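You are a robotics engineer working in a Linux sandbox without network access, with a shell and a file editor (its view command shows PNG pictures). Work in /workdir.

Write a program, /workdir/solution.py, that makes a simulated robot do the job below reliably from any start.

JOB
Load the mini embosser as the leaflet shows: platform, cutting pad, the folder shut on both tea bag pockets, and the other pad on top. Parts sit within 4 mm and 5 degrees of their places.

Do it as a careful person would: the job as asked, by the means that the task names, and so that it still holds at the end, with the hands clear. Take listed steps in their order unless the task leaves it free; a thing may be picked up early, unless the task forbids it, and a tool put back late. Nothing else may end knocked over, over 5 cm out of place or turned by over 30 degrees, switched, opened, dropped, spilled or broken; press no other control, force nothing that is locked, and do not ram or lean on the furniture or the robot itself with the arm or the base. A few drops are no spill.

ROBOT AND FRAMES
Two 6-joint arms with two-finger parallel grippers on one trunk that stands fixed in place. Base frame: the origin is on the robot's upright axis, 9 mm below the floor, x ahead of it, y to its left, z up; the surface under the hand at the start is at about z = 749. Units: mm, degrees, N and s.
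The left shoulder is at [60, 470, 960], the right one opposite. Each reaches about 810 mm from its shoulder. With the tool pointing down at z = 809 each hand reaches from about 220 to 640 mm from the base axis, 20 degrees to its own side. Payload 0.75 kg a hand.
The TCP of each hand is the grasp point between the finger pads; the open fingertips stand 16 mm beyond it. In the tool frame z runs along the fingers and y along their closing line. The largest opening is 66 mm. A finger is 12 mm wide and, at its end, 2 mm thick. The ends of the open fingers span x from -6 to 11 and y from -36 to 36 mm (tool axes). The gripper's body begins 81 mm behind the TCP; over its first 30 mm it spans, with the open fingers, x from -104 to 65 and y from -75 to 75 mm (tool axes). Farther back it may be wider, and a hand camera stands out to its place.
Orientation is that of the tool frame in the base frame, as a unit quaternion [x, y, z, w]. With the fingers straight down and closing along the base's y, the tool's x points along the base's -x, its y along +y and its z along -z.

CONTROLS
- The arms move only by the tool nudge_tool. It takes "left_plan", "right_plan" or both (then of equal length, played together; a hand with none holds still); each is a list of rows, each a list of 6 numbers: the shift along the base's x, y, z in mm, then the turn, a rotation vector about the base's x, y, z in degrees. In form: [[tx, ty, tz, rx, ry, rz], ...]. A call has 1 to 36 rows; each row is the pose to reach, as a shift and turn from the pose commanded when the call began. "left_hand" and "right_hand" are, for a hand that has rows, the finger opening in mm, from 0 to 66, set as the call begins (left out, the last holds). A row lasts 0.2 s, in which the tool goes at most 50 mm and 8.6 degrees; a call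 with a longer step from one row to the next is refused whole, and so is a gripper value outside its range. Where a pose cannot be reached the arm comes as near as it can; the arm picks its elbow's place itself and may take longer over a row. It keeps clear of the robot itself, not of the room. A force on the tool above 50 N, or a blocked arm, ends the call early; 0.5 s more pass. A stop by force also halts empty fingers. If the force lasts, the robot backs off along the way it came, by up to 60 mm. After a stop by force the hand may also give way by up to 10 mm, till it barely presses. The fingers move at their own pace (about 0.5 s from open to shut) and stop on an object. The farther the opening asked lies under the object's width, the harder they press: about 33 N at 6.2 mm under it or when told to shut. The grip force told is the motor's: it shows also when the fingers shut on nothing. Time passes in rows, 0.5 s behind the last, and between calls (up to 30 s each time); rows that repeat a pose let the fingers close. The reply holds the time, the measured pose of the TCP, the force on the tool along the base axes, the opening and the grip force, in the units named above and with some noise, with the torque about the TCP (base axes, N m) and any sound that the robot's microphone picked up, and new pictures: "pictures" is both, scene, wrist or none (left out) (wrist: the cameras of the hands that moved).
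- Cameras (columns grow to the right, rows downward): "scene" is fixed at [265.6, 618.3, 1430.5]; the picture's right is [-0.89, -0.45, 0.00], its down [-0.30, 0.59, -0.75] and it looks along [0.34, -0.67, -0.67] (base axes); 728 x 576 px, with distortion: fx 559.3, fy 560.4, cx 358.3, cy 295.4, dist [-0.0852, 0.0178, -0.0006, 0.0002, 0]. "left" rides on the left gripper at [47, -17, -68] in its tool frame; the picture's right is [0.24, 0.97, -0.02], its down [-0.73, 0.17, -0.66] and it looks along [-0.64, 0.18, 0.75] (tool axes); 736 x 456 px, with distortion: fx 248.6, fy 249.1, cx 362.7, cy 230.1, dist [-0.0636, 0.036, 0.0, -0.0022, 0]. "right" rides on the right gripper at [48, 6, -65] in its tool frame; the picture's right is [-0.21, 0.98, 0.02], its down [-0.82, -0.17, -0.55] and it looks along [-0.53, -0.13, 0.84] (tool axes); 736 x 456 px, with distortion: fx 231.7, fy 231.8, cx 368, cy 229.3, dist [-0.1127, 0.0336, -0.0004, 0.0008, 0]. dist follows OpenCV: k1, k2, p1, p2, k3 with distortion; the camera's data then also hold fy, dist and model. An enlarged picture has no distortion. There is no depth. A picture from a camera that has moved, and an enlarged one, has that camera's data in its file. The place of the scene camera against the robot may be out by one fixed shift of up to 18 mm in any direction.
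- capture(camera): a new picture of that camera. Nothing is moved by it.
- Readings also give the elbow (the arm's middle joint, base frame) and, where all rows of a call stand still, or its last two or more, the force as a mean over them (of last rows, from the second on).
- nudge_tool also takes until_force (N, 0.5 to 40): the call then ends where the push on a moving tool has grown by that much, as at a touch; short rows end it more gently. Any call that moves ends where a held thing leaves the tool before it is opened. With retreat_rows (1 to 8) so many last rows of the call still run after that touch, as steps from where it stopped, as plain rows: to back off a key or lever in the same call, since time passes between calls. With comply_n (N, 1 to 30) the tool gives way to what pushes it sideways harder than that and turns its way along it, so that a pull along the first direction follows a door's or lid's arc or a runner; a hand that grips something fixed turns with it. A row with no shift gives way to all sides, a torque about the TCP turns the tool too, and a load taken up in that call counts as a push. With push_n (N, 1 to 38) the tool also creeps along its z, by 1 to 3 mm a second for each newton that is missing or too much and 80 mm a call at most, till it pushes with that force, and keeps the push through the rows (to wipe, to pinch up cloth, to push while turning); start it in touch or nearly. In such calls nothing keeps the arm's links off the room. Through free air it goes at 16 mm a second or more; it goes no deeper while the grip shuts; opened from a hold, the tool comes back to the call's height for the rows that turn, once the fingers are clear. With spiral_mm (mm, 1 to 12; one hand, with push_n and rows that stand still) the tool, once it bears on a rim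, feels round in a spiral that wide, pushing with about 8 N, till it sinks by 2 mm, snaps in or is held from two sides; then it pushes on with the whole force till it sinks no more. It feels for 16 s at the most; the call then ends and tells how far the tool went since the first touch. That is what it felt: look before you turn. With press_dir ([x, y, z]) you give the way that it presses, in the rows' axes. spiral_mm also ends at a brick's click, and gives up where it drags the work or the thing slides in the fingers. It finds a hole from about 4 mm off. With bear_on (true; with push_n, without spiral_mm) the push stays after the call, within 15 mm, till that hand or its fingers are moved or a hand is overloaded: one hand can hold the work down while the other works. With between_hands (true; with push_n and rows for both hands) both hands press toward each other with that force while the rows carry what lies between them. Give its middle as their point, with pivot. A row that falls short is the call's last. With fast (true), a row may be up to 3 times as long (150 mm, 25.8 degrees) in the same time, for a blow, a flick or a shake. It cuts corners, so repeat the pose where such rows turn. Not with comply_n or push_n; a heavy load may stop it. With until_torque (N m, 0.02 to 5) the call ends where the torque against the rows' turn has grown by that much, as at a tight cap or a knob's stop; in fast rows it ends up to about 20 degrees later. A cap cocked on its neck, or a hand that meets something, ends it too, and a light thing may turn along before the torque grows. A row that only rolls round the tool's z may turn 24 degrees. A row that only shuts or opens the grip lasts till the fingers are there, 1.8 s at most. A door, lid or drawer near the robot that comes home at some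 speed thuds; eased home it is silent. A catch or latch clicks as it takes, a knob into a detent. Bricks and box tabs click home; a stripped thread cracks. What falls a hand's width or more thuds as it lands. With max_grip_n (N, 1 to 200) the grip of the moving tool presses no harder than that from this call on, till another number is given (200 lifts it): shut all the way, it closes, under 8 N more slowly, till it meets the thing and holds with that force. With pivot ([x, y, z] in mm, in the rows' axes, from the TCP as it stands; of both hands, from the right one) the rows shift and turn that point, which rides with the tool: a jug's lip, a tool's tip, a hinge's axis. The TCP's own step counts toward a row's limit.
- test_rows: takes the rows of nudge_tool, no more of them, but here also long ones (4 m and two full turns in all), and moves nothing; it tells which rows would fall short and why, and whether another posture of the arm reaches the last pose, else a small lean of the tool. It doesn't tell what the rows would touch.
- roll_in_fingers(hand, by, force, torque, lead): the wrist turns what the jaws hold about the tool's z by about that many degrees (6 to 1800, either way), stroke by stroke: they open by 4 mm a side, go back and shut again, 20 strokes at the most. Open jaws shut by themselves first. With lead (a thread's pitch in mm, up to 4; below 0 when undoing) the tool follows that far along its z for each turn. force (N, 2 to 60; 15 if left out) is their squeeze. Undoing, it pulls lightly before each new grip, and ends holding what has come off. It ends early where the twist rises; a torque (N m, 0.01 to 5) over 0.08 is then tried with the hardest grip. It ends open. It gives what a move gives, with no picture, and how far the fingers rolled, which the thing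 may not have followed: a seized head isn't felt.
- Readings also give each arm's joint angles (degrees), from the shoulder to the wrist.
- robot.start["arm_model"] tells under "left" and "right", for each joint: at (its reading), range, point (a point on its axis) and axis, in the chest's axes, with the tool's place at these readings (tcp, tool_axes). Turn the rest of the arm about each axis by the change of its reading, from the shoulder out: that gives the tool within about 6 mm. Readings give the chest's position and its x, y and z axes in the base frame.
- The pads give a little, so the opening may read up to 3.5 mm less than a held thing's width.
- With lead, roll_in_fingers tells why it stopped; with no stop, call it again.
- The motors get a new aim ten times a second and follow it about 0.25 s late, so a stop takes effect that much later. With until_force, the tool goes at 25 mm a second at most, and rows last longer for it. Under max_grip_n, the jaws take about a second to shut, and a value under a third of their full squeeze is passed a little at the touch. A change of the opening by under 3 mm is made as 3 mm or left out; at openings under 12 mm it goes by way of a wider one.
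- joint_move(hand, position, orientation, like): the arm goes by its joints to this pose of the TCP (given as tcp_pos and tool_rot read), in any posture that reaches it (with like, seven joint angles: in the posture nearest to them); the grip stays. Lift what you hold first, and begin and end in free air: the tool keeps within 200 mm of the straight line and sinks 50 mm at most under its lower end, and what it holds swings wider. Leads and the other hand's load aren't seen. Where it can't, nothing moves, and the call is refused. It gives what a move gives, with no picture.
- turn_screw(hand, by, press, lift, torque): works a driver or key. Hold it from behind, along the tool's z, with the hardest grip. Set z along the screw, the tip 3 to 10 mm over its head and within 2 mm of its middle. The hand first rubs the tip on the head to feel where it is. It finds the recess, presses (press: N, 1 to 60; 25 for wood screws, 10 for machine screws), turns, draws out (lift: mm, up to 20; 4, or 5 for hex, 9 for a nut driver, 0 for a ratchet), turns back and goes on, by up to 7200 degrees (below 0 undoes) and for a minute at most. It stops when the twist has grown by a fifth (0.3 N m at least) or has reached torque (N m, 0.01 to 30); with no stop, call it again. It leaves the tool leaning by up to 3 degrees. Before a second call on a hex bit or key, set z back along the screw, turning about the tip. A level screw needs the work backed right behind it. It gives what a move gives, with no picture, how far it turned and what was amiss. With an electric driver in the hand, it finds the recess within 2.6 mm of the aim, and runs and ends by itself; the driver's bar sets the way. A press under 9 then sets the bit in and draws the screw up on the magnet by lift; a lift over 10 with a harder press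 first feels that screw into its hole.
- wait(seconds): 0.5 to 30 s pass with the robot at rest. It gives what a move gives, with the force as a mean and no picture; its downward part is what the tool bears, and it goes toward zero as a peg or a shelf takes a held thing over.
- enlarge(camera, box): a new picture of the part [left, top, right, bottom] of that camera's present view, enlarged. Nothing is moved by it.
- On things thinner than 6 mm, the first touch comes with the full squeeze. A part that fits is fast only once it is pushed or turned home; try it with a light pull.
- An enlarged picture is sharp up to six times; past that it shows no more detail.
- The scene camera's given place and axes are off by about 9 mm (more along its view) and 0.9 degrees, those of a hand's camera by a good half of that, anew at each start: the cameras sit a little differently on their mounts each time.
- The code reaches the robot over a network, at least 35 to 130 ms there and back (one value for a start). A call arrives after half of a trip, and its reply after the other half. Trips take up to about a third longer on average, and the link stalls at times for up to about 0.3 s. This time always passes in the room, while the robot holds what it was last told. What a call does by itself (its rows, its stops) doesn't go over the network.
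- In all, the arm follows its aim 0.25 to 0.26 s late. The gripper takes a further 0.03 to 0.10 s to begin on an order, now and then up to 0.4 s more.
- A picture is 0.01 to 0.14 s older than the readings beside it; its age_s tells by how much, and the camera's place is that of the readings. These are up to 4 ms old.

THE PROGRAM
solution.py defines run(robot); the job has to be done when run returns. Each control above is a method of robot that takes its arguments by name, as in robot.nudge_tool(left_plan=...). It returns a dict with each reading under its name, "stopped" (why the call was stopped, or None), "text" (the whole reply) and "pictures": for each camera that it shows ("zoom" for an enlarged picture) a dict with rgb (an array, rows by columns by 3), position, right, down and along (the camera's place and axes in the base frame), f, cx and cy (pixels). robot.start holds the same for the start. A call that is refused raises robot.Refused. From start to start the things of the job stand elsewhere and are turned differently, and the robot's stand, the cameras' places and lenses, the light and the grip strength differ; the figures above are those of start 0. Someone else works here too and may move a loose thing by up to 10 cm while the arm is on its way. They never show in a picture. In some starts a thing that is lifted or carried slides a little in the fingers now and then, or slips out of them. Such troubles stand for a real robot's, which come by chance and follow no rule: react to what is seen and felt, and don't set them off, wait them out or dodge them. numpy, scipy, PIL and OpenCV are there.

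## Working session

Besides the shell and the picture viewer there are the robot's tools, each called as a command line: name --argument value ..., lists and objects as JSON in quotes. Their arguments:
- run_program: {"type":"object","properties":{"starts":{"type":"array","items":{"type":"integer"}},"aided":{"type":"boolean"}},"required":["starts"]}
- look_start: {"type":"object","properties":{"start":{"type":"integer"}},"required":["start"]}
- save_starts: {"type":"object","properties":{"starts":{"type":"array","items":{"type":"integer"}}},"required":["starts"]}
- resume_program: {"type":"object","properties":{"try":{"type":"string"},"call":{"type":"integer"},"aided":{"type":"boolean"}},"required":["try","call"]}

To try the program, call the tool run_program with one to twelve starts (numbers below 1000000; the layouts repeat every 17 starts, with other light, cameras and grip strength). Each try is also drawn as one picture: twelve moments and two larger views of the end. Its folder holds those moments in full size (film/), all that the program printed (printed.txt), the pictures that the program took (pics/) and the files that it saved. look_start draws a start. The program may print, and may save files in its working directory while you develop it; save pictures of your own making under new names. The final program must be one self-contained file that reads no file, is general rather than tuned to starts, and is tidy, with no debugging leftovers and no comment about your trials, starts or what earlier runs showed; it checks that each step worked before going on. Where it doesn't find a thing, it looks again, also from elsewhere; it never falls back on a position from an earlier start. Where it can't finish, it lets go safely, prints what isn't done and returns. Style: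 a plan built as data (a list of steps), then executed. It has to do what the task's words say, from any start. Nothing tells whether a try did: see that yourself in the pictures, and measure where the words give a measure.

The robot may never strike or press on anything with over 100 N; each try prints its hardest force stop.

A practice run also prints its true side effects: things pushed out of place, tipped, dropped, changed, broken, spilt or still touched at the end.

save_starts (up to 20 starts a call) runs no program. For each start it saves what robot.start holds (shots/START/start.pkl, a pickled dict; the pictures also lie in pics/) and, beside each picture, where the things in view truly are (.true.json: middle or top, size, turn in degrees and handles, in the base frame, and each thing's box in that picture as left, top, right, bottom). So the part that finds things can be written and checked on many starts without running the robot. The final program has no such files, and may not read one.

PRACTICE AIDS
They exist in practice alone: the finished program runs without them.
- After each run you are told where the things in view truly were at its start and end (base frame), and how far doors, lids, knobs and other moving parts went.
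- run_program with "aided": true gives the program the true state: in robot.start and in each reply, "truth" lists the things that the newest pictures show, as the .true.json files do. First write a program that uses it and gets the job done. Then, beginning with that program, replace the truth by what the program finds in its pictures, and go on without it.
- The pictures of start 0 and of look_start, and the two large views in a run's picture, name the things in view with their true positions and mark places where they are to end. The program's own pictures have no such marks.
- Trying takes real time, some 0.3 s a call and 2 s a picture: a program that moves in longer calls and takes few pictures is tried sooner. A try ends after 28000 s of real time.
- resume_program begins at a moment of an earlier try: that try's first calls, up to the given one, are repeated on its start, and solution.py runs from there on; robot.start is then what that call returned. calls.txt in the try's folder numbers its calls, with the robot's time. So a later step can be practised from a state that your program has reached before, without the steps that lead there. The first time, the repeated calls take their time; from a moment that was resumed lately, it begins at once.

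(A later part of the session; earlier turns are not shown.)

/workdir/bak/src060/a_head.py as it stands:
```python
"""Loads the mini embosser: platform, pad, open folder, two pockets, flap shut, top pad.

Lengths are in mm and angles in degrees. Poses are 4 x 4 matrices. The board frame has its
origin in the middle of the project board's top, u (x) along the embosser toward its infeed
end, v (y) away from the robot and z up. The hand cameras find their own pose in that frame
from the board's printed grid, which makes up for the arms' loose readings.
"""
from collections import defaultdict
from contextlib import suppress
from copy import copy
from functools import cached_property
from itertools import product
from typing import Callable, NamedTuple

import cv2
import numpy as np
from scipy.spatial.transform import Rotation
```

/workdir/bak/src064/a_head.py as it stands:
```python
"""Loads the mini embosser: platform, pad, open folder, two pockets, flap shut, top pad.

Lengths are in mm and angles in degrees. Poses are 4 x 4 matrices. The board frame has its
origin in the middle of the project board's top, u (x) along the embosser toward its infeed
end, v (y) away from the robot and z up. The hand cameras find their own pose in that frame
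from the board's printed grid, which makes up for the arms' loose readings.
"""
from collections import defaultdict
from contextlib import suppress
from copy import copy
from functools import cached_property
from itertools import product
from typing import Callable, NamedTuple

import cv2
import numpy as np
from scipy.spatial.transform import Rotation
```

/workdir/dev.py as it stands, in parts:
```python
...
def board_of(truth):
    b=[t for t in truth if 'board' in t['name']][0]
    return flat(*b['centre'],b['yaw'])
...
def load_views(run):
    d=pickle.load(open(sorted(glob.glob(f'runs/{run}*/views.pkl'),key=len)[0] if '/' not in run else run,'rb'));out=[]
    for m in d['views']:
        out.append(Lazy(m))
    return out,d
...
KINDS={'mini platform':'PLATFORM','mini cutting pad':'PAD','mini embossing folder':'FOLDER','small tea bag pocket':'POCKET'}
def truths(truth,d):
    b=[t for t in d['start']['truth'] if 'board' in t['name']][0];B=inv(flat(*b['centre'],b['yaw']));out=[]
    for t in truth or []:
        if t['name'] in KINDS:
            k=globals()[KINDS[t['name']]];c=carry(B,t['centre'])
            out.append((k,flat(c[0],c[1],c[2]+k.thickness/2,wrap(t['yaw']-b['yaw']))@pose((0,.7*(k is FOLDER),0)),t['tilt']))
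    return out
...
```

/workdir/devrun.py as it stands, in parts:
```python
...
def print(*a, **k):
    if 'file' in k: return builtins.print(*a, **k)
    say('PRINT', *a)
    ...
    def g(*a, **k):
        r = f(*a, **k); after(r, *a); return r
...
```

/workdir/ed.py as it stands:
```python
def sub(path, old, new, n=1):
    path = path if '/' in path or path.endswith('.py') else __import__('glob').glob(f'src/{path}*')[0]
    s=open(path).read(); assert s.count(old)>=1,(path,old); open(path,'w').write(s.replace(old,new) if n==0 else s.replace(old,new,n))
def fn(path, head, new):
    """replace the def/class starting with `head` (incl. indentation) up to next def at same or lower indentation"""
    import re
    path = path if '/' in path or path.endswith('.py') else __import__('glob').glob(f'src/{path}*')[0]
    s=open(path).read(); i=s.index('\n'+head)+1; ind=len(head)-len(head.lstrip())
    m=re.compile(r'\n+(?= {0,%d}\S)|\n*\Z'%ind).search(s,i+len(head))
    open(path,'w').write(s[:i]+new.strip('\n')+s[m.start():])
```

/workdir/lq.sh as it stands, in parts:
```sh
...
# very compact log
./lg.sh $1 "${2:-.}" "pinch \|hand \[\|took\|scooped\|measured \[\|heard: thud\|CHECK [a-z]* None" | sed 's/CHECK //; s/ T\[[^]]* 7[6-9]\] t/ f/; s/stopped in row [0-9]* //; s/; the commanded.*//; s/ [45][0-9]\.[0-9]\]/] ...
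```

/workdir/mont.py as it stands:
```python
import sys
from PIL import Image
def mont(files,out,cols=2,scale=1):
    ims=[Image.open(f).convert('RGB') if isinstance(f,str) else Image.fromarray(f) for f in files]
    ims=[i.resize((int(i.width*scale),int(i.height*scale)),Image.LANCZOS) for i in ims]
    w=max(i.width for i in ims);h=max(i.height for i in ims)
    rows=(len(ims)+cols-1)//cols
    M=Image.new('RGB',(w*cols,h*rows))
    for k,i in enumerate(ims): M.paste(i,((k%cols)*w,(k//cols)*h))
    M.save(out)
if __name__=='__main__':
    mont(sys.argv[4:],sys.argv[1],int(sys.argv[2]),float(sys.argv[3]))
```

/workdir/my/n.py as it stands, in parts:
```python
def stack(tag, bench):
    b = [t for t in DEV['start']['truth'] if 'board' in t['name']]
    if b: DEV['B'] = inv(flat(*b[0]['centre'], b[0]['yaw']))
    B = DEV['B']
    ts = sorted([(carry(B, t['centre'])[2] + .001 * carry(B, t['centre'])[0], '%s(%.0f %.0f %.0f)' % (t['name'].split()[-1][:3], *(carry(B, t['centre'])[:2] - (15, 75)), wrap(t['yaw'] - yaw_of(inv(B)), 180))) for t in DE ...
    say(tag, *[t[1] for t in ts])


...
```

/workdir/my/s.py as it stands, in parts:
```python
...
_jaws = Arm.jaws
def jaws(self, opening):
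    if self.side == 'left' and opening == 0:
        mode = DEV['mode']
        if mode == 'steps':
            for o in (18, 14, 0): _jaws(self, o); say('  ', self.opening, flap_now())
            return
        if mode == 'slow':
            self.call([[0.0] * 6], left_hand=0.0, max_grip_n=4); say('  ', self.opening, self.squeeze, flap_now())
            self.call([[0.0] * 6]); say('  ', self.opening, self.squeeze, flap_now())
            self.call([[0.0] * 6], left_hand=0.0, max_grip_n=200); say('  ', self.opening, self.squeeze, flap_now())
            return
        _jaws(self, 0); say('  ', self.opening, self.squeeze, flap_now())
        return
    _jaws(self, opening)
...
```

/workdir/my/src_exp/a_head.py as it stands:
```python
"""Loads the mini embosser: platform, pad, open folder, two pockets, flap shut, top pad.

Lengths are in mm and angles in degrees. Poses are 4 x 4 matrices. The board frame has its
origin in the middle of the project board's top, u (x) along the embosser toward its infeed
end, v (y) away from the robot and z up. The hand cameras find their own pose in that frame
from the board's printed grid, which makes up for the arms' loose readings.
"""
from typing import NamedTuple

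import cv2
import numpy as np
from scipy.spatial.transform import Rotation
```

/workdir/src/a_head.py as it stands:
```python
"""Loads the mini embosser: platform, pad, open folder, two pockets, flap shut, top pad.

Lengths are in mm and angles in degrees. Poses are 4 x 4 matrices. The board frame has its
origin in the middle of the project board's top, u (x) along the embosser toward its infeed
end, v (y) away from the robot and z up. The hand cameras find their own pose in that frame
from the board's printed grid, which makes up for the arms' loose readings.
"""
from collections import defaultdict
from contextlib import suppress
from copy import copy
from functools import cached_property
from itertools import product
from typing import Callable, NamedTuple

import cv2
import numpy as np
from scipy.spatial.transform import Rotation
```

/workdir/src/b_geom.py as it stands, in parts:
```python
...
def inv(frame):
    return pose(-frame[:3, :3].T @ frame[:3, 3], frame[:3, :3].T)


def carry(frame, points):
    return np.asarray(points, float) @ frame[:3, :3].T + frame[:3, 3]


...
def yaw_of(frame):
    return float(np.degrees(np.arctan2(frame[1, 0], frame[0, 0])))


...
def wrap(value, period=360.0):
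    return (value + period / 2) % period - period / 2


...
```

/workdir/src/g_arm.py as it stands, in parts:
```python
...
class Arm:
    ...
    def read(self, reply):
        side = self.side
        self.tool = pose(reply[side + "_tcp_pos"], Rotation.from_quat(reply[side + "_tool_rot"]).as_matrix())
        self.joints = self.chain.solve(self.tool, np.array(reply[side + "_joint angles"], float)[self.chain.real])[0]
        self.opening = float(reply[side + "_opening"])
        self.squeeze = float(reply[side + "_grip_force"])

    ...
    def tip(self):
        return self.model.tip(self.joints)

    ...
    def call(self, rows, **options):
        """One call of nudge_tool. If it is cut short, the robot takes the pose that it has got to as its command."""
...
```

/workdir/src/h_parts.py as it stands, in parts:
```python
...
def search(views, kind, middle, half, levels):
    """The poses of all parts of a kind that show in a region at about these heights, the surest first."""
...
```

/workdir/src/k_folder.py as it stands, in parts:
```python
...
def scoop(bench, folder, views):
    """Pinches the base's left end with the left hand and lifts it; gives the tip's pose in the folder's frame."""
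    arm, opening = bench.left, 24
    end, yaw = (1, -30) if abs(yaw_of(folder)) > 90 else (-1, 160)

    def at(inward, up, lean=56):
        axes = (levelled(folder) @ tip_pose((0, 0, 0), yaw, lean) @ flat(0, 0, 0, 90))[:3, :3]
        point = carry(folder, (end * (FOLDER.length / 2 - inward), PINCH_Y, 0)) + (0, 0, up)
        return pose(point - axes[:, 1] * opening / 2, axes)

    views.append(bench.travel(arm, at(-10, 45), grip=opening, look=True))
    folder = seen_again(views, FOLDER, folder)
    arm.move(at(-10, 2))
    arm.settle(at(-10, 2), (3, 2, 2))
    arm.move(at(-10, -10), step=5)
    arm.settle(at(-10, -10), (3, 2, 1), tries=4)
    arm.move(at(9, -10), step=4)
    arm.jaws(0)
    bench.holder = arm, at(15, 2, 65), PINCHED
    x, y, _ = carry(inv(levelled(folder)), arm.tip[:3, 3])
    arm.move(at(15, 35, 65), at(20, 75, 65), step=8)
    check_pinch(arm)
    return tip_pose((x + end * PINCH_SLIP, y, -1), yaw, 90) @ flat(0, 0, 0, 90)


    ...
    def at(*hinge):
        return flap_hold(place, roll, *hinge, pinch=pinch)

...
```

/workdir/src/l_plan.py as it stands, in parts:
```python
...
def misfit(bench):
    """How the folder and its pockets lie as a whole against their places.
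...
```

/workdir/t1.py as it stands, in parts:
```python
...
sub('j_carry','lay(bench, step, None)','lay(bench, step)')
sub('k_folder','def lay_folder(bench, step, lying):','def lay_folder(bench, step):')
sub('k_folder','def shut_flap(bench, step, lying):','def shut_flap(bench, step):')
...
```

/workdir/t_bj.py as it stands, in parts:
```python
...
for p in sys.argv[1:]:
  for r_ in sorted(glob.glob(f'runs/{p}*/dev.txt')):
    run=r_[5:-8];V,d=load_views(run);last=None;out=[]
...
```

```bash
cd /workdir && python3 - <<'E'
from ed import *
sub('g_arm','''    def jaws(self, opening):
        """Sets the fingers and waits for them."""
        self.call([[0.0] * 6] * 2, **{self.side + "_hand": float(opening)})''','''    def jaws(self, opening, **options):
        """Sets the fingers and waits for them."""
        self.call([[0.0] * 6] * 2, **{self.side + "_hand": float(opening)}, **options)''')
sub('k_folder','''    arm.jaws(0)
    bench.holder = arm, at(15''','''    for squeeze in (4, 200):        # gently at first, as the jaws lever the folder against its sticks
        arm.jaws(0, max_grip_n=squeeze)
    bench.holder = arm, at(15''')
E
grep -v "checkpoint\|cpu\|pinch" runs/072_start100/dev.txt | sed 's/  */ /g; s/stopped in row//; s/; the commanded.*//' | cut -c1-170 | head -62
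```

```text
[25] slid [-232.7 -119. 15.2] -164.9 t0 [-11. 35.] TRUE[-237. -103. 13.] -165.0 t0 
[36] slid [-236.7 -104.4 14.8] -164.5 t0 [-8. 20.] TRUE[-243. -85. 13.] -165.0 t0 
[53] slid
[65] slid
[75] slid
[77] PRINT the platform on the embosser's bed: the platform lies where it cannot be taken
[85] CHECK platform None TRUE[271. 142. 7.] -80.0 t0 
[98] slid
[108] slid
[119] slid
[122] PRINT the platform on the embosser's bed: the platform lies where it cannot be taken
[129] CHECK platform None TRUE[261. 131. 7.] -81.0 t0 
[146] took platform [261.2 132.4 13.2] -80.6 t0 TRUE[261. 131. 7.] -81.0 t0 open 57.0 32.1 held [-6.2 0. -6.17]
[147] hand [-0.5 0. 0. ] droop 0 [260.7 130.7 29.7] -80.5 t0 TRUE[261. 130. 24.] -81.0 t0 
[153] hand [0. 0. 0.] droop 0 [255. 79.3 20.2] -0.2 t0 TRUE[254. 79. 14.] 0.0 t0 
[170] took platform [253.7 80.3 13. ] -0.2 t0 TRUE[253. 80. 7.] 0.0 t0 open 57.0 32.2 held [ 2.89 0. -2.76]
[171] hand [0. 0. 0.] droop 0 [253.5 79.8 34.3] 0.2 t0 TRUE[253. 79. 29.] 0.0 t0 
[172] !!  8 (right hand): the held thing left the tool
[172] PRINT the platform on the embosser's bed: the right arm did not get there:  8 (right hand): the held thing left the tool
[180] CHECK platform None TRUE[196. 75. 7.] 0.0 t0 
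[188] took platform [196.1 75.5 13.2] 0.0 t0 TRUE[196. 75. 7.] 0.0 t0 open 57.0 31.9 held [ 2.46 0. -4.17]
[189] hand [0.5 0. 0. ] droop 0 [196.5 74.8 33.9] 0.4 t0 TRUE[196. 74. 28.] 0.0 t0 
[190] hand [0. 0. 0.] droop 0 [180.2 73.8 57.2] -0.1 t0 TRUE[180. 73. 51.] 0.0 t0 
[193] hand [0. 0. 0.] droop 0 [15.1 76. 51.1] -0.3 t0 TRUE[15. 76. 45.] -1.0 t0 
[200] CHECK platform [15.8 74.8 43.6] -0.5 t0 TRUE[16. 75. 37.] -1.0 t0 
[209] took cutting pad [220.2 3.2 11.7] -0.9 t0 TRUE[220. 2. 11.] -1.0 t0 open 57.8 2.3 held [ 0.02 0. -7.68]
[210] hand [0. 0. 0.] droop 0 [221.3 4.7 45. ] -0.9 t1 TRUE[220. 4. 40.] -1.0 t0 
[211] hand [0. 0. 0.] droop 0 [ 40.9 -29.2 69.4] -0.4 t0 TRUE[ 40. -30. 65.] -1.0 t0 
[214] hand [0. 0. 0.] droop 0 [15.2 75. 65. ] 0.2 t0 TRUE[14. 75. 60.] 0.0 t0 
[219] CHECK cutting pad [14. 75. 46.7] 0.0 t0 TRUE[14. 75. 45.] 0.0 t0 
[228] scooped [-243.1 -86.7 15.3] -164.3 t0 -> [-233. -82.9 81.8] -162.0 t25 TRUE[-231. -78. 81.] -158.0 t25 
[253] measured [ 7.4 -1.1 0. 0. -0. -3.5] [-66.6 -51. 101. ] 2.7 t45 TRUE[-67. -51. 100.] t 180.0
[262] CHECK folder [15. 75.2 48.7] 0.4 t0 TRUE[15. 74. 48.] 0.0 t0 TRUE[ 15. 104. 78.] t 88.4 
[271] took pocket [ -94.8 -108.5 9.1] -8.3 t18 TRUE[ -97. -107. 15.] -8.0 t18 open 42.1 0.2 held [-4.57 0. -2.31]
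[272] hand [1. 0. 0.] droop 0 [ -94.8 -108.5 29.1] -8.2 t19 TRUE[ -97. -108. 34.] -8.0 t18 
[273] hand [0. 0. 0.] droop 0 [ 9.2 -38.6 71. ] 1.1 t0 TRUE[ 9. -38. 75.] 1.0 t5 
[276] hand [0. 0. 0.] droop 0 [-17.3 69. 75.3] 0.7 t30 TRUE[-17. 66. 78.] 1.0 t26 
[281] CHECK pocket [-17.4 74.7 49.7] 2.0 t0 TRUE[-18. 74. 50.] 2.0 t0 TRUE[ 15. 104. 78.] t 88.4 
[293] took pocket [ 14. -112.6 7.7] 13.7 t15 TRUE[ 12. -114. 13.] 14.0 t15 open 42.1 0.6 held [-2.15 0. -4.44]
[294] hand [2.5 0. 0. ] droop 0 [ 13.1 -113.6 28.2] 13.8 t17 TRUE[ 12. -113. 33.] 14.0 t15 
[295] hand [0. 0. 0.] droop 0 [ 71.2 -34.3 72.3] 1.2 t0 TRUE[ 71. -34. 75.] 1.0 t2 
[299] hand [0. 0. 0.] droop 0 [45.7 69.7 78.4] 1.1 t30 TRUE[46. 67. 81.] 2.0 t30 
[307] CHECK pocket [46. 77.8 49.7] 6.1 t0 TRUE[46. 77. 50.] 6.0 t0 TRUE[ 15. 104. 78.] t 88.4 
[319] !! None ['heard: thud']
[322] CHECK shut folder [14.5 75.7 52.7] 0.4 t0 TRUE[15. 75. 48.] 0.0 t0 
[336] CHECK shut folder [15. 76.2 52.7] 0.4 t0 TRUE[15. 75. 48.] 0.0 t0 
[336] misfit [-0.5 1.5 3.2] 1.22 0.58
[336] CHECK shut folder [14.5 77.2 52.7] 3.2 t0 TRUE[15. 75. 48.] 0.0 t0 
[340] pushed
[342] CHECK shut folder [14.5 78.2 52.7] -1.9 t0 TRUE[15. 77. 48.] -2.0 t0 
[342] misfit [-0.9 3.5 1. ] 1.17 0.58
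[342] CHECK shut folder [14.1 79.2 52.7] 1.0 t0 TRUE[15. 77. 48.] -2.0 t0 
[346] pushed
[348] CHECK shut folder [15.1 78.7 52.7] -2.6 t0 TRUE[15. 77. 48.] -3.0 t0 
[348] misfit [-0.3 4. 0.2] 1.25 0.58
[348] CHECK shut folder [14.6 79.7 52.7] 0.2 t0 TRUE[15. 77. 48.] -3.0 t0 
[357] slid
[361] CHECK shut folder [14.5 75.7 52.7] -1.9 t0 TRUE[14. 74. 48.] -2.0 t0 
[361] misfit [-0.9 1. 1. ] 0.77 0.58
[361] CHECK shut folder [14.1 76.7 52.7] 1.0 t0 TRUE[14. 74. 48.] -2.0 t0 
[365] pushed
[367] CHECK shut folder [14.5 76.7 52.7] -2.6 t0 TRUE[14. 75. 48.] -3.0 t0 
```

```bash
cd /workdir && grep -v "checkpoint\|cpu\|pinch" runs/072_start100/dev.txt | sed 's/  */ /g; s/stopped in row//; s/; the commanded.*//' | cut -c1-150 | sed -n 63,80p; cat > t_fp.py <<'E'
from dev import *
# t_fp.py run KIND from to : search per view + fit against truth
run,K,a,b=sys.argv[1],globals()[sys.argv[2]],int(sys.argv[3]),int(sys.argv[4]);V,d=load_views(run)
for l in V:
    if a<=l.call<=b and l.side=='right':
        v=l();T=[t for t in truths(v.truth,d) if t[0] is K and t[1][2,3]<30]
        if not T or v.tip[1,3]>0: continue
        f=T[0][1];fs=search([v],K,f[:2,3],(110,110),sorted({K.thickness,12}))
        print(l.call,v.tip[:3,3].round(),'T',f[:3,3].round(1),T[0][2],[(g[:3,3].round(1),round(yaw_of(g),1),np.degrees(g[2,:2]).round()) for g in fs])
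E
python3 t_fp.py 072_start100 PAD 396 560 | sed 's/array//g; s/  */ /g'
```

```text
[367] misfit [-0.9 2. 0.2] 0.82 0.58
[367] CHECK shut folder [14.1 77.7 52.7] 0.2 t0 TRUE[14. 75. 48.] -3.0 t0 
[380] slid
[384] CHECK shut folder [15.5 76.2 52.7] -2.6 t0 TRUE[16. 74. 48.] -3.0 t0 
[384] misfit [0.1 1.5 0.2] 0.62 0.58
[384] CHECK shut folder [15. 75.7 52.7] 0.0 t0 TRUE[16. 74. 48.] -3.0 t0 
[393] took cutting pad [219.9 -99.9 11.9] 1.0 t0 TRUE[ 220. -100. 11.] 1.0 t0 open 57.8 2.4 held [ 0.63 0. -7.65]
[394] hand [0. 0. 0.] droop 0 [221.9 -98.5 44.1] 0.8 t1 TRUE[221. -99. 39.] 1.0 t1 
[395] !!  8 (right hand): the held thing left the tool
[395] PRINT the other pad on top: the right arm did not get there:  8 (right hand): the held thing left the tool
[405] CHECK cutting pad None TRUE[12. 75. 45.] 0.0 t0 TRUE[16. 74. 48.] -3.0 t0 
[410] PRINT the other pad on top: the cutting pad is no longer where it was
[418] CHECK cutting pad None TRUE[12. 75. 45.] 0.0 t0 TRUE[16. 74. 48.] -3.0 t0 
[424] PRINT the other pad on top: the cutting pad is no longer where it was
[432] CHECK cutting pad None TRUE[12. 75. 45.] 0.0 t0 TRUE[16. 74. 48.] -3.0 t0 
[436] PRINT the other pad on top: the cutting pad is no longer where it was
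[444] CHECK cutting pad None TRUE[12. 75. 45.] 0.0 t0 TRUE[16. 74. 48.] -3.0 t0 
[480] !!  1 (right hand): the force on the tool passed its limit at 64 N (the readings are from after the stop)
406 [148. -63. 74.] T [170.6 -80. 9.5] 0 [(([170.6, -79. , 10.5]), 0.6, ([ 0., -0.]))]
407 [200. -67. 97.] T [170.6 -80. 9.5] 0 [(([170.3, -79.5, 9.4]), 0.6, ([ 0., -0.]))]
410 [171. -80. 29.] T [170.6 -80. 9.5] 0 []
419 [181. -76. 59.] T [170.6 -80. 9.5] 0 [(([169.1, -79.4, 11.2]), 0.6, ([2., 0.]))]
420 [234. -81. 82.] T [170.6 -80. 9.5] 0 [(([170.7, -79.2, 12.2]), 0.6, ([4., 0.]))]
421 [179. -81. 133.] T [170.6 -80. 9.5] 0 [(([170.2, -78.9, 6.9]), 0.7, ([ 0., -5.]))]
424 [170. -78. 33.] T [170.6 -80. 9.5] 0 []
433 [181. -78. 60.] T [170.6 -80. 9.5] 0 [(([169.2, -78.8, 11.2]), 0.6, ([ 2., -1.]))]
436 [170. -78. 31.] T [170.6 -80. 9.5] 0 []
445 [182. -78. 58.] T [170.6 -80. 9.5] 0 [(([169.2, -79.3, 11.3]), 0.6, ([ 2., -0.]))]
446 [234. -80. 82.] T [170.6 -80. 9.5] 0 [(([170.7, -79.5, 12. ]), 0.6, ([4., 0.]))]
447 [179. -80. 135.] T [170.6 -80. 9.5] 0 [(([170.4, -79. , 6.9]), 0.7, ([ 0., -5.]))]
448 [232. -97. 64.] T [170.6 -80. 9.5] 0 [(([170.7, -79.4, 11.5]), 0.9, ([3., 1.]))]
449 [ 282. -103. 81.] T [170.6 -80. 9.5] 0 []
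450 [ 229. -101. 135.] T [170.6 -80. 9.5] 0 [(([170.5, -79.2, 11.3]), 0.4, ([4., 1.]))]
460 [219. -49. 129.] T [170.6 -80. 9.5] 0 [(([169.6, -79.5, 10. ]), 1.4, ([ 4., -2.]))]
465 [ -61. -100. 96.] T [170.6 -80. 9.5] 0 []
466 [ 42. -99. 77.] T [170.6 -80. 9.5] 0 []
467 [221. -61. 66.] T [170.6 -80. 9.5] 0 [(([170.4, -79. , 9.3]), 0.8, ([ 4., -6.]))]
468 [182. -79. 68.] T [170.6 -80. 9.5] 0 [(([170.3, -78.9, 10.6]), 0.6, ([ 0., -0.]))]
469 [234. -80. 85.] T [170.6 -80. 9.5] 0 [(([170.5, -79.4, 12.1]), 0.6, ([ 4., -0.]))]
472 [171. -78. 33.] T [170.6 -80. 9.5] 0 []
474 [174. -80. 20.] T [170.6 -80. 9.5] 0 [(([178.9, -79.1, 12.8]), 0.2, ([0., 0.]))]
481 [175. -81. 35.] T [170.6 -83. 9.5] 0 [(([169.9, -81.9, 11.7]), 0.5, ([ 1., -1.]))]
492 [188. -79. 75.] T [170.6 -83. 9.5] 0 [(([170.5, -82.3, 10.4]), 0.6, ([ 0., -0.]))]
493 [236. -80. 99.] T [170.6 -83. 9.5] 0 [(([170.1, -82.1, 8.7]), 0.5, ([ 0., -0.]))]
494 [183. -81. 147.] T [170.6 -83. 9.5] 0 [(([170.1, -82.7, 8.1]), 0.6, ([ 0., -0.]))]
497 [171. -82. 30.] T [170.6 -83. 9.5] 0 []
506 [182. -84. 60.] T [170.6 -83. 9.5] 0 [(([170.4, -82.3, 9.9]), 0.5, ([0., 0.]))]
509 [170. -81. 31.] T [170.6 -83. 9.5] 0 [(([177. , -82.2, 12.9]), 0.2, ([-0., 0.]))]
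511 [170. -83. 19.] T [170.6 -83. 9.5] 0 [(([171.5, -81.9, 10.7]), 0.5, ([ 0., -0.]))]
522 [183. -83. 59.] T [170.6 -83. 9.5] 0 [(([170.1, -82.4, 10.4]), 0.5, ([ 0., -0.]))]
523 [233. -81. 85.] T [170.6 -83. 9.5] 0 [(([170. , -82.1, 9.6]), 0.6, ([0., 0.]))]
526 [171. -82. 32.] T [170.6 -83. 9.5] 0 [(([177.6, -82.4, 12.7]), 0.4, ([-0., 0.]))]
528 [170. -83. 21.] T [170.6 -83. 9.5] 0 [(([171.5, -81.8, 10.7]), 0.6, ([ 0., -0.]))]
541 [183. -83. 63.] T [170.6 -83. 9.5] 0 [(([170.2, -82. , 10.2]), 0.5, ([0., 0.]))]
542 [232. -79. 88.] T [170.6 -83. 9.5] 0 [(([170.2, -82.1, 9.3]), 0.5, ([ 0., -0.]))]
543 [177. -82. 136.] T [170.6 -83. 9.5] 0 [(([170.3, -81.9, 8. ]), 0.5, ([ 0., -0.]))]
546 [171. -80. 32.] T [170.6 -83. 9.5] 0 [(([179.7, -82. , 12.5]), 0.4, ([-0., 0.]))]
555 [184. -83. 63.] T [170.6 -83. 9.5] 0 [(([170.3, -82.4, 10.3]), 0.6, ([0., 0.]))]
558 [170. -81. 31.] T [170.6 -83. 9.5] 0 [(([172.2, -83. , 12.4]), 0.6, ([0., 0.]))]
```

```bash
cd /workdir && cat > t_p1.py <<'E'
from dev import *
import re
# stack state (true) at each CHECK after the lower pad
for p in sys.argv[1:]:
  for r_ in sorted(glob.glob(f'runs/{p}*/dev.txt')):
    run=r_[5:-8];txt=open(r_).read()
    if 'shut folder' not in txt: continue
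    V,d=load_views(run);B=inv(board_of(d['start']['truth']));print('==',run)
    ev={}
    for m in re.finditer(r'\[(\d+)\] (CHECK \w+|slid|pushed|misfit.*)',txt): ev.setdefault(int(m.group(1)),[]).append(m.group(2))
    acts=''
    for c,n,r in d['replies']:
        if c in ev:
            if ev[c][0] in('slid','pushed'): acts=ev[c][0];continue
            ts=sorted([(carry(B,t['centre'])[2]+.001*carry(B,t['centre'])[0],'%s(%.0f %.0f %.0f)'%(t['name'].split()[-1][:2],*(carry(B,t['centre'])[:2]-(15,75)),wrap(t['yaw']-yaw_of(inv(B)),180))) for t in r['truth'] if t['name'] in KINDS and carry(B,t['centre'])[2]>30])
            if len(ts)>1: print(c,acts,' '.join(t[1] for t in ts).replace('-0 ','0 ').replace('-0)','0)'),re.sub(' +',' ',''.join(e[6:] for e in ev[c] if 'misfit' in e)))
            acts=''
E
python3 t_p1.py 072
```

```text
== 072_start100
219  pl(1 0 -1) pa(-1 0 0) 
262  pl(1 0 -1) pa(-1 0 0) fo(0 -1 0) 
281  pl(1 0 -1) pa(-1 0 0) fo(0 -1 0) po(-33 -1 2) 
307  pl(1 0 -1) pa(-1 0 0) fo(0 -1 0) po(-33 -1 2) po(31 2 6) 
322  pl(1 0 -1) pa(-1 0 0) fo(0 0 0) po(-33 0 2) po(31 3 6) 
336  pl(1 0 -1) pa(-1 -1 0) fo(0 0 0) po(-33 0 2) po(31 3 6)  [-0.5 1.5 3.2] 1.22 0.58
342 pushed pl(1 0 -1) pa(-1 0 0) fo(0 2 -2) po(-33 3 -1) po(31 4 4)  [-0.9 3.5 1. ] 1.17 0.58
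348 pushed pl(1 0 -1) pa(-1 0 0) fo(0 2 -3) po(-33 4 -1) po(31 4 3)  [-0.3 4. 0.2] 1.25 0.58
361 slid pl(1 -1 -1) pa(-1 0 0) fo(-1 -1 -2) po(-33 1 -1) po(30 2 4)  [-0.9 1. 1. ] 0.77 0.58
367 pushed pl(1 -1 -1) pa(-1 0 0) fo(-1 0 -3) po(-33 2 -1) po(31 2 3)  [-0.9 2. 0.2] 0.82 0.58
384 slid pl(1 -1 -1) pa(-3 0 0) fo(1 -1 -3) po(32 2 3) po(-32 2 -2)  [0.1 1.5 0.2] 0.62 0.58
405  pl(1 -1 -1) pa(-3 0 0) fo(1 -1 -3) po(32 2 3) po(-32 2 -2) 
418  pl(1 -1 -1) pa(-3 0 0) fo(1 -1 -3) po(32 2 3) po(-32 2 -2) 
432  pl(1 -1 -1) pa(-3 0 0) fo(1 -1 -3) po(32 2 3) po(-32 2 -2) 
444  pl(1 -1 -1) pa(-3 0 0) fo(1 -1 -3) po(32 2 3) po(-32 2 -2) 
491  pl(1 0 -1) pa(-3 0 0) fo(0 -1 -3) po(32 2 3) po(-32 2 -2) 
505  pl(1 0 -1) pa(-3 0 0) fo(0 -1 -3) po(32 2 3) po(-32 2 -2) 
521  pl(1 0 -1) pa(-3 0 0) fo(0 -1 -3) po(31 2 3) po(-32 2 -2) 
540  pl(1 0 -1) pa(-4 0 0) fo(0 -1 -3) po(31 2 3) po(-32 2 -2) 
554  pl(1 0 -1) pa(-4 0 0) fo(0 -1 -3) po(31 2 3) po(-32 2 -2) 
566  pl(1 0 -1) pa(-4 0 0) fo(0 -1 -3) po(31 2 3) po(-32 2 -2) 
== 072_start101
84  pl(-1 0 0) pa(1 -1 0) 
126  pl(-1 0 0) pa(1 -1 0) fo(-1 -1 0) 
154  pl(-1 0 0) pa(1 -1 0) fo(0 -2 1) po(-30 -4 -1) 
174  pl(-1 0 0) pa(1 -1 0) fo(0 -2 1) po(-30 -4 -1) po(31 -2 4) 
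185  pl(-1 0 0) pa(1 -1 0) fo(0 -2 1) po(-30 -4 -1) po(31 -2 4) 
199  pl(-1 0 0) pa(1 0 0) fo(-1 -1 1) po(-30 -4 -1) po(31 -2 4)  [ 1.4 -1.9 1.2] 1.04 0.45
207 pushed pl(-1 0 0) pa(1 0 0) fo(0 0 0) po(-30 -3 -1) po(31 -2 3)  [ 1.4 -1.4 0.5] 0.86 0.45
222 slid pl(0 -1 0) pa(1 -1 0) fo(-1 -1 0) po(-30 -4 -1) po(31 -2 3)  [ 1.4 -1.9 0.5] 0.96 0.45
237 slid pl(0 -1 0) pa(1 -1 0) fo(-3 1 0) po(-32 -2 -1) po(29 -1 3)  [-1.1 -0.4 1.2] 0.7 0.45
243 pushed pl(0 -1 0) pa(1 -1 0) fo(-3 1 0) po(-32 -2 -1) po(29 -1 3)  [-1.1 -0.4 0.5] 0.55 0.45
270  pl(0 -1 0) pa(1 -1 0) fo(-3 1 0) po(-32 -2 -1) po(29 -1 3) pa(1 -1 0) 
== 072_start103
64  pl(1 1 0) pa(0 0 0) 
99  pl(1 1 0) pa(0 0 0) fo(1 -1 0) 
122  pl(1 1 0) pa(0 0 0) fo(1 -1 0) po(-28 2 -4) 
143  pl(1 1 0) pa(0 0 0) fo(1 -1 0) po(-28 2 -4) po(32 -2 0) 
156  pl(1 1 0) pa(0 0 0) fo(1 1 -1) po(-28 3 -4) po(32 -1 0) 
167  pl(1 0 0) pa(0 0 0) fo(1 1 -1) po(-28 3 -5) po(32 -1 0)  [ 1.7 1.9 -2.5] 1.27 0.41
177 pushed pl(1 0 0) pa(0 0 0) fo(1 2 1) po(-28 4 -3) po(32 1 1)  [ 1.6 2.9 -1. ] 1.31 0.41
184 pushed pl(1 0 0) pa(0 0 0) fo(1 3 1) po(-28 4 -3) po(32 2 1)  [ 1.6 3.4 -0.3] 1.32 0.41
200 slid pl(1 0 0) pa(-2 -3 0) fo(-1 -1 1) po(-30 1 -3) po(30 -2 1)  [-0.4 0.4 -0.3] 0.46 0.41
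221  pl(1 0 0) pa(-2 -3 0) fo(-1 -1 1) po(-30 1 -3) po(30 -2 1) pa(1 0 0) 
== 072_start104
125  pl(1 0 0) pa(2 0 -1) 
174  pl(1 0 0) pa(2 0 -1) fo(1 0 -1) 
204  pl(1 0 0) pa(2 0 -1) fo(1 0 -1) po(-28 0 0) 
227  pl(1 0 0) pa(2 0 -1) fo(1 0 -1) po(-28 0 0) po(32 -1 0) 
239  pl(1 0 0) pa(2 0 -1) fo(1 0 -1) po(-28 0 -1) po(32 -1 0) 
253  pl(1 0 0) pa(2 -1 -1) fo(1 0 -2) po(-29 1 -1) po(32 -1 0)  [ 1.5 0.5 -1.6] 0.84 0.38
261 pushed pl(1 0 0) pa(2 -1 -1) fo(1 0 -2) po(-29 1 -1) po(32 -1 0)  [ 1. 0.5 -1.6] 0.73 0.38
269 pushed pl(1 0 0) pa(2 -1 -1) fo(0 0 -1) po(-29 1 -1) po(32 0 0)  [ 1. 0.5 -0.9] 0.68 0.38
275 pushed pl(1 0 0) pa(2 -1 -1) fo(0 0 -1) po(-29 1 -1) po(32 0 0)  [ 1.5 0.5 -0.9] 0.8 0.38
282 pushed pl(1 0 0) pa(2 -1 -1) fo(0 0 -1) po(-29 1 -1) po(32 0 0)  [ 1. 0.5 -0.9] 0.68 0.38
289 pushed pl(1 0 0) pa(2 -1 -1) fo(0 0 -1) po(-29 1 -1) po(32 0 0)  [ 1. 0.5 -0.9] 0.68 0.38
295 pushed pl(1 0 0) pa(2 -1 -1) fo(0 1 -1) po(-29 1 -1) po(32 0 0)  [ 1.5 1. -0.1] 0.8 0.38
312 slid pl(0 1 0) pa(0 2 -1) fo(3 -2 -2) po(-26 0 -1) po(35 -2 0)  [ 4. -0.5 -0.9] 1.36 0.38
318 pushed pl(0 1 0) pa(0 2 -1) fo(3 -1 -1) po(-26 0 -1) po(35 -2 0)  [ 3.5 -0.4 -0.1] 1.24 0.38
335 slid pl(0 1 0) pa(-4 3 -1) fo(-2 0 -1) po(-30 0 -1) po(31 -1 1)  [-0.5 0.1 -0.1] 0.5 0.38
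361  pl(0 1 0) pa(-4 3 -1) fo(-2 0 -1) po(-30 0 -1) po(31 -1 1) pa(1 1 0) 
== 072_start106
77  pl(0 0 0) pa(-1 1 0) 
121  pl(0 0 0) pa(-1 1 0) fo(0 -1 0) 
142  pl(0 0 0) pa(-1 1 0) fo(0 -1 0) po(-34 1 3) 
166  pl(0 0 0) pa(-1 1 0) fo(0 -1 0) po(-34 1 3) po(30 4 -1) 
179  pl(0 0 0) pa(-1 1 0) fo(0 -1 1) po(-34 1 3) po(30 4 -1) 
192  pl(0 0 1) pa(-1 0 0) fo(-1 -1 1) po(-34 1 3) po(29 3 -1)  [-1.2 1.6 0.9] 1.01 0.5
198 pushed pl(0 0 1) pa(-1 0 0) fo(-1 -1 0) po(-34 2 3) po(29 4 -2)  [-0.7 2.6 0.1] 1.13 0.5
212 slid pl(0 0 1) pa(-1 0 0) fo(-2 -3 0) po(-35 0 3) po(28 2 -1)  [-2.2 0.1 0.1] 0.9 0.5
225 slid pl(0 0 1) pa(-1 0 0) fo(0 -2 1) po(-34 0 3) po(30 2 -1)  [-0.2 0.6 0.9] 0.71 0.5
231 pushed pl(0 0 1) pa(-1 0 0) fo(0 -2 0) po(-34 1 2) po(30 3 -2)  [-0.2 1.1 0.1] 0.73 0.5
243 slid pl(0 0 1) pa(-1 0 0) fo(-1 -3 0) po(-34 0 2) po(29 1 -2)  [-0.7 0.1 0.1] 0.54 0.5
265  pl(0 0 1) pa(-1 0 0) fo(-1 -3 0) po(-34 0 2) po(29 1 -2) pa(-1 0 0) 
== 072_start107
63  pl(1 0 0) pa(-1 -1 0) 
104  pl(1 0 0) pa(-1 -1 0) fo(1 0 0) 
126  pl(1 0 0) pa(-1 -1 0) fo(1 0 0) po(-29 -1 2) 
151  pl(1 0 0) pa(-1 -1 0) fo(1 0 0) po(-29 -1 2) po(34 -1 1) 
164  pl(1 0 0) pa(-1 -1 0) fo(0 3 -1) po(-30 3 0) po(34 2 0) 
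175  pl(1 0 0) pa(-1 1 0) fo(0 1 0) po(-30 1 1) po(34 1 0)  [2.4 1.2 0.8] 0.92 0.24
181 pushed pl(1 0 0) pa(-1 1 0) fo(0 2 0) po(-30 2 0) po(34 1 0)  [2.4 1.6 0. ] 0.92 0.24
194 slid pl(1 0 0) pa(-1 0 0) fo(-2 -1 0) po(-33 -2 1) po(32 -1 0)  [-0.1 -1.4 0. ] 0.43 0.24
215  pl(1 0 0) pa(-1 0 0) fo(-2 -1 0) po(-33 -2 1) po(32 -1 0) pa(-2 1 0) 
== 072_start110
107  pl(1 0 0) pa(2 0 0) 
147  pl(1 0 0) pa(2 -1 0) fo(0 1 0) 
166  pl(1 0 0) pa(2 -1 0) fo(0 1 0) po(-30 2 -7) 
186  pl(1 0 0) pa(2 -1 0) fo(0 1 0) po(-30 2 -7) po(32 -3 0) 
201  pl(1 0 0) pa(2 -1 0) fo(0 3 0) po(-29 5 -7) po(33 0 0) 
212  pl(0 0 0) pa(1 0 0) fo(0 -1 0) po(-29 -2 -8) po(33 -4 0)  [ 0.9 -3. -1.5] 1.03 0.73
221 pushed pl(0 0 0) pa(1 0 0) fo(0 0 1) po(-29 -1 -7) po(33 -3 1)  [ 1.5 -1.9 -0.7] 0.88 0.73
227 pushed pl(0 0 0) pa(1 0 0) fo(0 0 1) po(-29 -1 -7) po(33 -3 1)  [ 1. -1.9 -0.7] 0.88 0.73
234 pushed pl(0 0 0) pa(1 0 0) fo(0 1 2) po(-29 -1 -6) po(32 -1 2)  [ 1. -0.9 0.8] 0.77 0.73
255  pl(0 0 0) pa(1 0 0) fo(0 1 2) po(-29 -1 -6) po(32 -1 2) pa(1 1 0) 
```

```bash
cd /workdir && cat t_land.py; cat t_l3.py | head -50
```

```text
import glob,re,sys,numpy as np
np.set_printoptions(precision=2,suppress=True,linewidth=200)
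R=[]
for pat in sys.argv[1:]:
  for p in sorted(glob.glob(f'runs/{pat}*/dev.txt')):
    step=0;F=None;fresh=False;hand=None
    for l in open(p):
        m=re.search(r'checkpoint step(\d)',l)
        if m: step=int(m[1])
        m=re.search(r'CHECK folder \[(.*?)\] (\S+)',l)
        if m: F=np.r_[np.array(m[1].split(),float)[:2]-(15,75.7),float(m[2])]
        if 'took pocket' in l: fresh=True;tilt=float(re.search(r' t(\d+)',l)[1])
        if 'PRINT' in l: fresh=False
        m=re.search(r'droop 0 \[(.*?)\] (\S+) t\d+ TRUE\[(.*?)\] (\S+) t(\d+)',l)
        if m: hand=np.r_[np.array(m[3].split(),float)-np.array(m[1].split(),float),float(m[5])]
        m=re.search(r'CHECK pocket \[(.*?)\] (\S+)',l)
        if m and fresh and F is not None:
            fresh=False;e=np.r_[np.array(m[1].split(),float)[:2]-(15+31.4*(2*step-7),75),float(m[2])]-F/2
            R.append((int(p[5:8]),int(p.split('start')[1].split('/')[0]),step,*e,*hand,tilt))
R=np.array(R);ok=(R[:,8]<8)&(abs(R[:,5])<6.5)
for s in(3,4):
    X=R[ok&(R[:,2]==s)];print(s,len(X),X[:,3:].mean(0),X[:,3:].std(0))
print(np.corrcoef(R[ok][:,3:].T)[:3]);print(R[(np.hypot(R[:,3],R[:,4]-.7)>3)|(abs(R[:,5]-.7)>4)])
import numpy as np
np.set_printoptions(precision=2,suppress=True,linewidth=200)
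R=np.load('/workdir/my/land.npy');N='du dv dyaw heelx heelz lean roll op op2 h dnv dnz tu tz tyaw ttilt relyaw'.split()
ok=(abs(R[:,5])<8)&(abs(R[:,3])<6);X=R[ok][:,3:];print(len(R),len(X))
C=np.corrcoef(X.T)
for i,n in enumerate(N): print(n.ljust(7),'%.2f %.2f'%(X[:,i].mean(),X[:,i].std()),C[i,:3])
```

```bash
cd /workdir && cat t_l2.py; grep -h "took pocket\|CHECK pocket\|CHECK folder\| t3[0-9] TRUE" runs/072_start1{01,03,04,06,07,10}/dev.txt | sed 's/  */ /g; s/TRUE\[[^]]* 7[6-9]\.\] t/flap/; s/droop 0//' | cut -c1-130
```

```text
from dev import *
import re
R=[]
for pat in sys.argv[1:]:
  for p in sorted(glob.glob(f'runs/{pat}*/dev.txt')):
    run=p[5:-8]
    if not glob.glob(f'runs/{run}/step5.ckpt'): continue
    d=pickle.load(open(f'runs/{run}/views.pkl','rb'));V={m['call']:m for m in d['views']};rep={c:r for c,n,r in d['replies']}
    L,A=arms_of(run,5)
    step=0;F=None;fresh=False
    for l in open(p):
        m=re.search(r'checkpoint step(\d)',l)
        if m: step=int(m[1])
        if 'took pocket' in l: fresh=True
        if 'PRINT' in l: fresh=False
        m=re.search(r'\[(\d+)\].*droop 0 \[(.*?)\] (\S+) t(\d+) TRUE\[(.*?)\] (\S+) t(\d+)',l)
        if m: hm=m
        m=re.search(r'\[(\d+)\] CHECK pocket \[(.*?)\] (\S+)',l)
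        if m and fresh:
            fresh=False;c=int(hm[1]);v=V[c]
            bel=pose(np.array(hm[2].split(),float),rot((0,0,float(hm[3])))@rot((float(hm[4]),0,0)))
            tru=np.array(hm[5].split(),float)
            A.read(rep[c-1]);t0=A.tip
            k=c
            while rep[k+1]['right_opening']<45.5 and k<int(m[1]): k+=1
            A.read(rep[k]);t1=v['tip']@inv(t0)@A.tip;op=A.opening;sq=A.squeeze
            A.read(rep[k+1]);t2=v['tip']@inv(t0)@A.tip;op2=A.opening
            rel=t1@inv(v['tip'])@bel
            heel=carry(inv(bel)@v['tip'],HEEL)
            near=carry(t1,np.add(HEEL,(0,-op2/2,0)));near2=carry(t2,np.add(HEEL,(0,-op2/2,0)))
            land=np.r_[np.array(m[2].split(),float)[:2],float(m[3])]
            lean=np.degrees(np.arcsin(-t1[0,2]))
            R.append((int(run[:3]),int(run.split('start')[1]),step,land[0]-rel[0,3],land[1]-near[1],land[2]-yaw_of(rel),heel[0],heel[2],lean,float(hm[4]),op,op2,near[2]-48.7,near2[1]-near[1],near2[2]-near[2],tru[0]-bel[0,3],tru[2]-bel[2,3],float(hm[6])-float(hm[3]),float(hm[7])-float(hm[4]),yaw_of(rel)))
R=np.array(R);np.save('my/land.npy',R)
[126] CHECK folder [15.4 74.1 48.7] 0.0 t0 TRUE[14. 74. 47.] 0.0 t0 flap 90.3 
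[141] took pocket [ 39.8 -109.5 9.1] -3.2 t0 TRUE[ 40. -111. 18.] -3.0 t5 open 42.0 0.6 held [-1.52 0. -1.61]
[146] hand [0. 0. 0.]  [-15.9 67.8 73.7] 0.3 t30 TRUE[-15. 63. 81.] -2.0 t30 
[154] CHECK pocket [-14. 71.1 49.7] -1.0 t0 TRUE[-15. 71. 49.] -1.0 t0 flap 90.3 
[163] took pocket [ -74.9 -109.8 8.8] 4.9 t0 TRUE[ -76. -111. 13.] 5.0 t2 open 42.0 0.2 held [-2.91 0. -2.2 ]
[168] hand [0. 0. 0.]  [48.9 66.9 73.6] 1.0 t30 TRUE[49. 63. 77.] 2.0 t25 
[174] CHECK pocket [47.1 73.3 49.7] 3.5 t0 TRUE[46. 73. 49.] 4.0 t0 flap 90.3 
[99] CHECK folder [15. 75.2 48.7] 0.0 t0 TRUE[16. 74. 48.] 0.0 t0 flap 92.9 
[108] took pocket [ 39.9 -109.8 9.7] -3.2 t0 TRUE[ 38. -110. 14.] -4.0 t1 open 42.0 0.1 held [-3.09 0. -1.89]
[113] hand [0. 0. 0.]  [-17.2 68.3 74.8] 0.4 t30 TRUE[-15. 65. 79.] 0.0 t29 
[122] CHECK pocket [-13.9 76.7 49.6] -3.8 t0 TRUE[-13. 77. 49.] -4.0 t0 flap 92.9 
[131] took pocket [ -74.9 -110. 9.2] 5.0 t0 TRUE[ -76. -109. 13.] 4.0 t0 open 42.0 0.5 held [-1.69 0. -3.1 ]
[136] hand [0. 0. 0.]  [47.3 68.7 75.5] -1.4 t30 TRUE[48. 66. 79.] -2.0 t30 
[143] CHECK pocket [46.9 72.8 49.6] 0.3 t0 TRUE[47. 73. 49.] 0.0 t0 flap 92.9 
[174] CHECK folder [15. 75.2 48.7] -0.8 t0 TRUE[16. 75. 48.] -1.0 t0 flap 92.8 
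[189] took pocket [ -75.2 -110. 9.5] 5.0 t0 TRUE[ -76. -110. 14.] 4.0 t0 open 41.8 0.3 held [-1.02 0. -3.58]
[195] hand [0. 0. 0.]  [-16.5 68.7 76.9] -0.1 t30 TRUE[-15. 66. 81.] -1.0 t30 
[204] CHECK pocket [-13.5 74.8 49.7] 0.1 t0 TRUE[-13. 75. 50.] 0.0 t0 flap 92.8 
[213] took pocket [ 39.8 -109.6 9.9] -3.1 t0 TRUE[ 38. -107. 16.] -4.0 t0 open 42.0 0.6 held [-2.85 0. -1.28]
[218] hand [0.5 0. 0. ]  [47.8 68.5 73.6] -0.2 t30 TRUE[49. 64. 79.] -1.0 t29 
[227] CHECK pocket [47.5 74.3 49.6] 0.9 t0 TRUE[47. 74. 50.] 0.0 t0 flap 92.8 
[121] CHECK folder [15. 75.5 48.7] 0.4 t0 TRUE[15. 74. 48.] 0.0 t0 flap 94.1 
[132] took pocket [ -98.8 -108.1 8.1] -10.1 t15 TRUE[-104. -107. 15.] -10.0 t15 open 41.9 0.7 held [-4.75 0. -1.75]
[137] hand [0. 0. 0.]  [-14.4 70.3 74.2] 0.4 t30 TRUE[-14. 67. 78.] 1.0 t31 
[142] CHECK pocket [-18.4 76.8 49.6] 3.1 t0 TRUE[-19. 76. 49.] 3.0 t0 flap 94.1 
[154] took pocket [ 40.3 -109.9 9.7] -3.1 t0 TRUE[ 40. -108. 14.] -3.0 t1 open 42.2 0.6 held [-2.65 0. -2.54]
[160] hand [0. 0. 0.]  [45.5 70.8 74.6] 1.3 t30 TRUE[45. 68. 79.] 1.0 t30 
[166] CHECK pocket [45.6 78.8 49.6] -1.4 t0 TRUE[45. 79. 49.] -1.0 t0 flap 94.1 
[104] CHECK folder [16.7 75.2 48.7] 0.4 t0 TRUE[16. 75. 47.] 0.0 t0 flap 91.7 
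[114] took pocket [ -75.3 -109.8 9. ] 5.0 t0 TRUE[ -76. -110. 13.] 5.0 t0 open 42.1 0.3 held [-1.92 0. -1.42]
[119] hand [0. 0. 0.]  [-13.9 69.1 73.1] 0.6 t30 TRUE[-13. 67. 76.] 1.0 t30 
[126] CHECK pocket [-13.5 74.1 49.6] 1.6 t0 TRUE[-14. 74. 49.] 2.0 t0 flap 91.7 
[139] took pocket [ 39.7 -110. 9.1] -3.0 t0 TRUE[ 39. -111. 13.] -2.0 t1 open 42.1 0.5 held [-2.9 0. -2.55]
[144] hand [0. 0. 0.]  [48.4 69.5 75. ] 1.2 t30 TRUE[49. 67. 78.] 2.0 t28 
[151] CHECK pocket [49.8 74.5 49.6] 1.0 t0 TRUE[49. 74. 49.] 1.0 t0 flap 91.7 
[147] CHECK folder [14.2 76.4 48.7] 0.0 t0 TRUE[15. 76. 47.] 0.0 t0 flap 90.8 
[156] took pocket [ 40. -110.1 9.2] -2.9 t0 TRUE[ 40. -110. 20.] -3.0 t12 open 41.6 4.4 held [-2.79 0. -2.81]
[161] hand [0. 0. 0.]  [-17.1 70.2 75.8] 0.4 t30 TRUE[-17. 64. 85.] -5.0 t35 
[166] CHECK pocket [-15.1 76.3 49.7] -6.6 t0 TRUE[-15. 77. 49.] -7.0 t0 flap 90.8 
[175] took pocket [ -48.7 -103.4 7.3] 25.2 t11 TRUE[ -47. -103. 12.] 26.0 t12 open 42.3 0.8 held [-4.19 0. -3.98]
[180] hand [0. 0. 0.]  [46.6 67.9 75.9] -2.3 t30 TRUE[46. 66. 76.] -1.0 t22 
[186] CHECK pocket [45.5 73. 49.7] 0.1 t0 TRUE[47. 72. 49.] 0.0 t0 flap 90.8 
```

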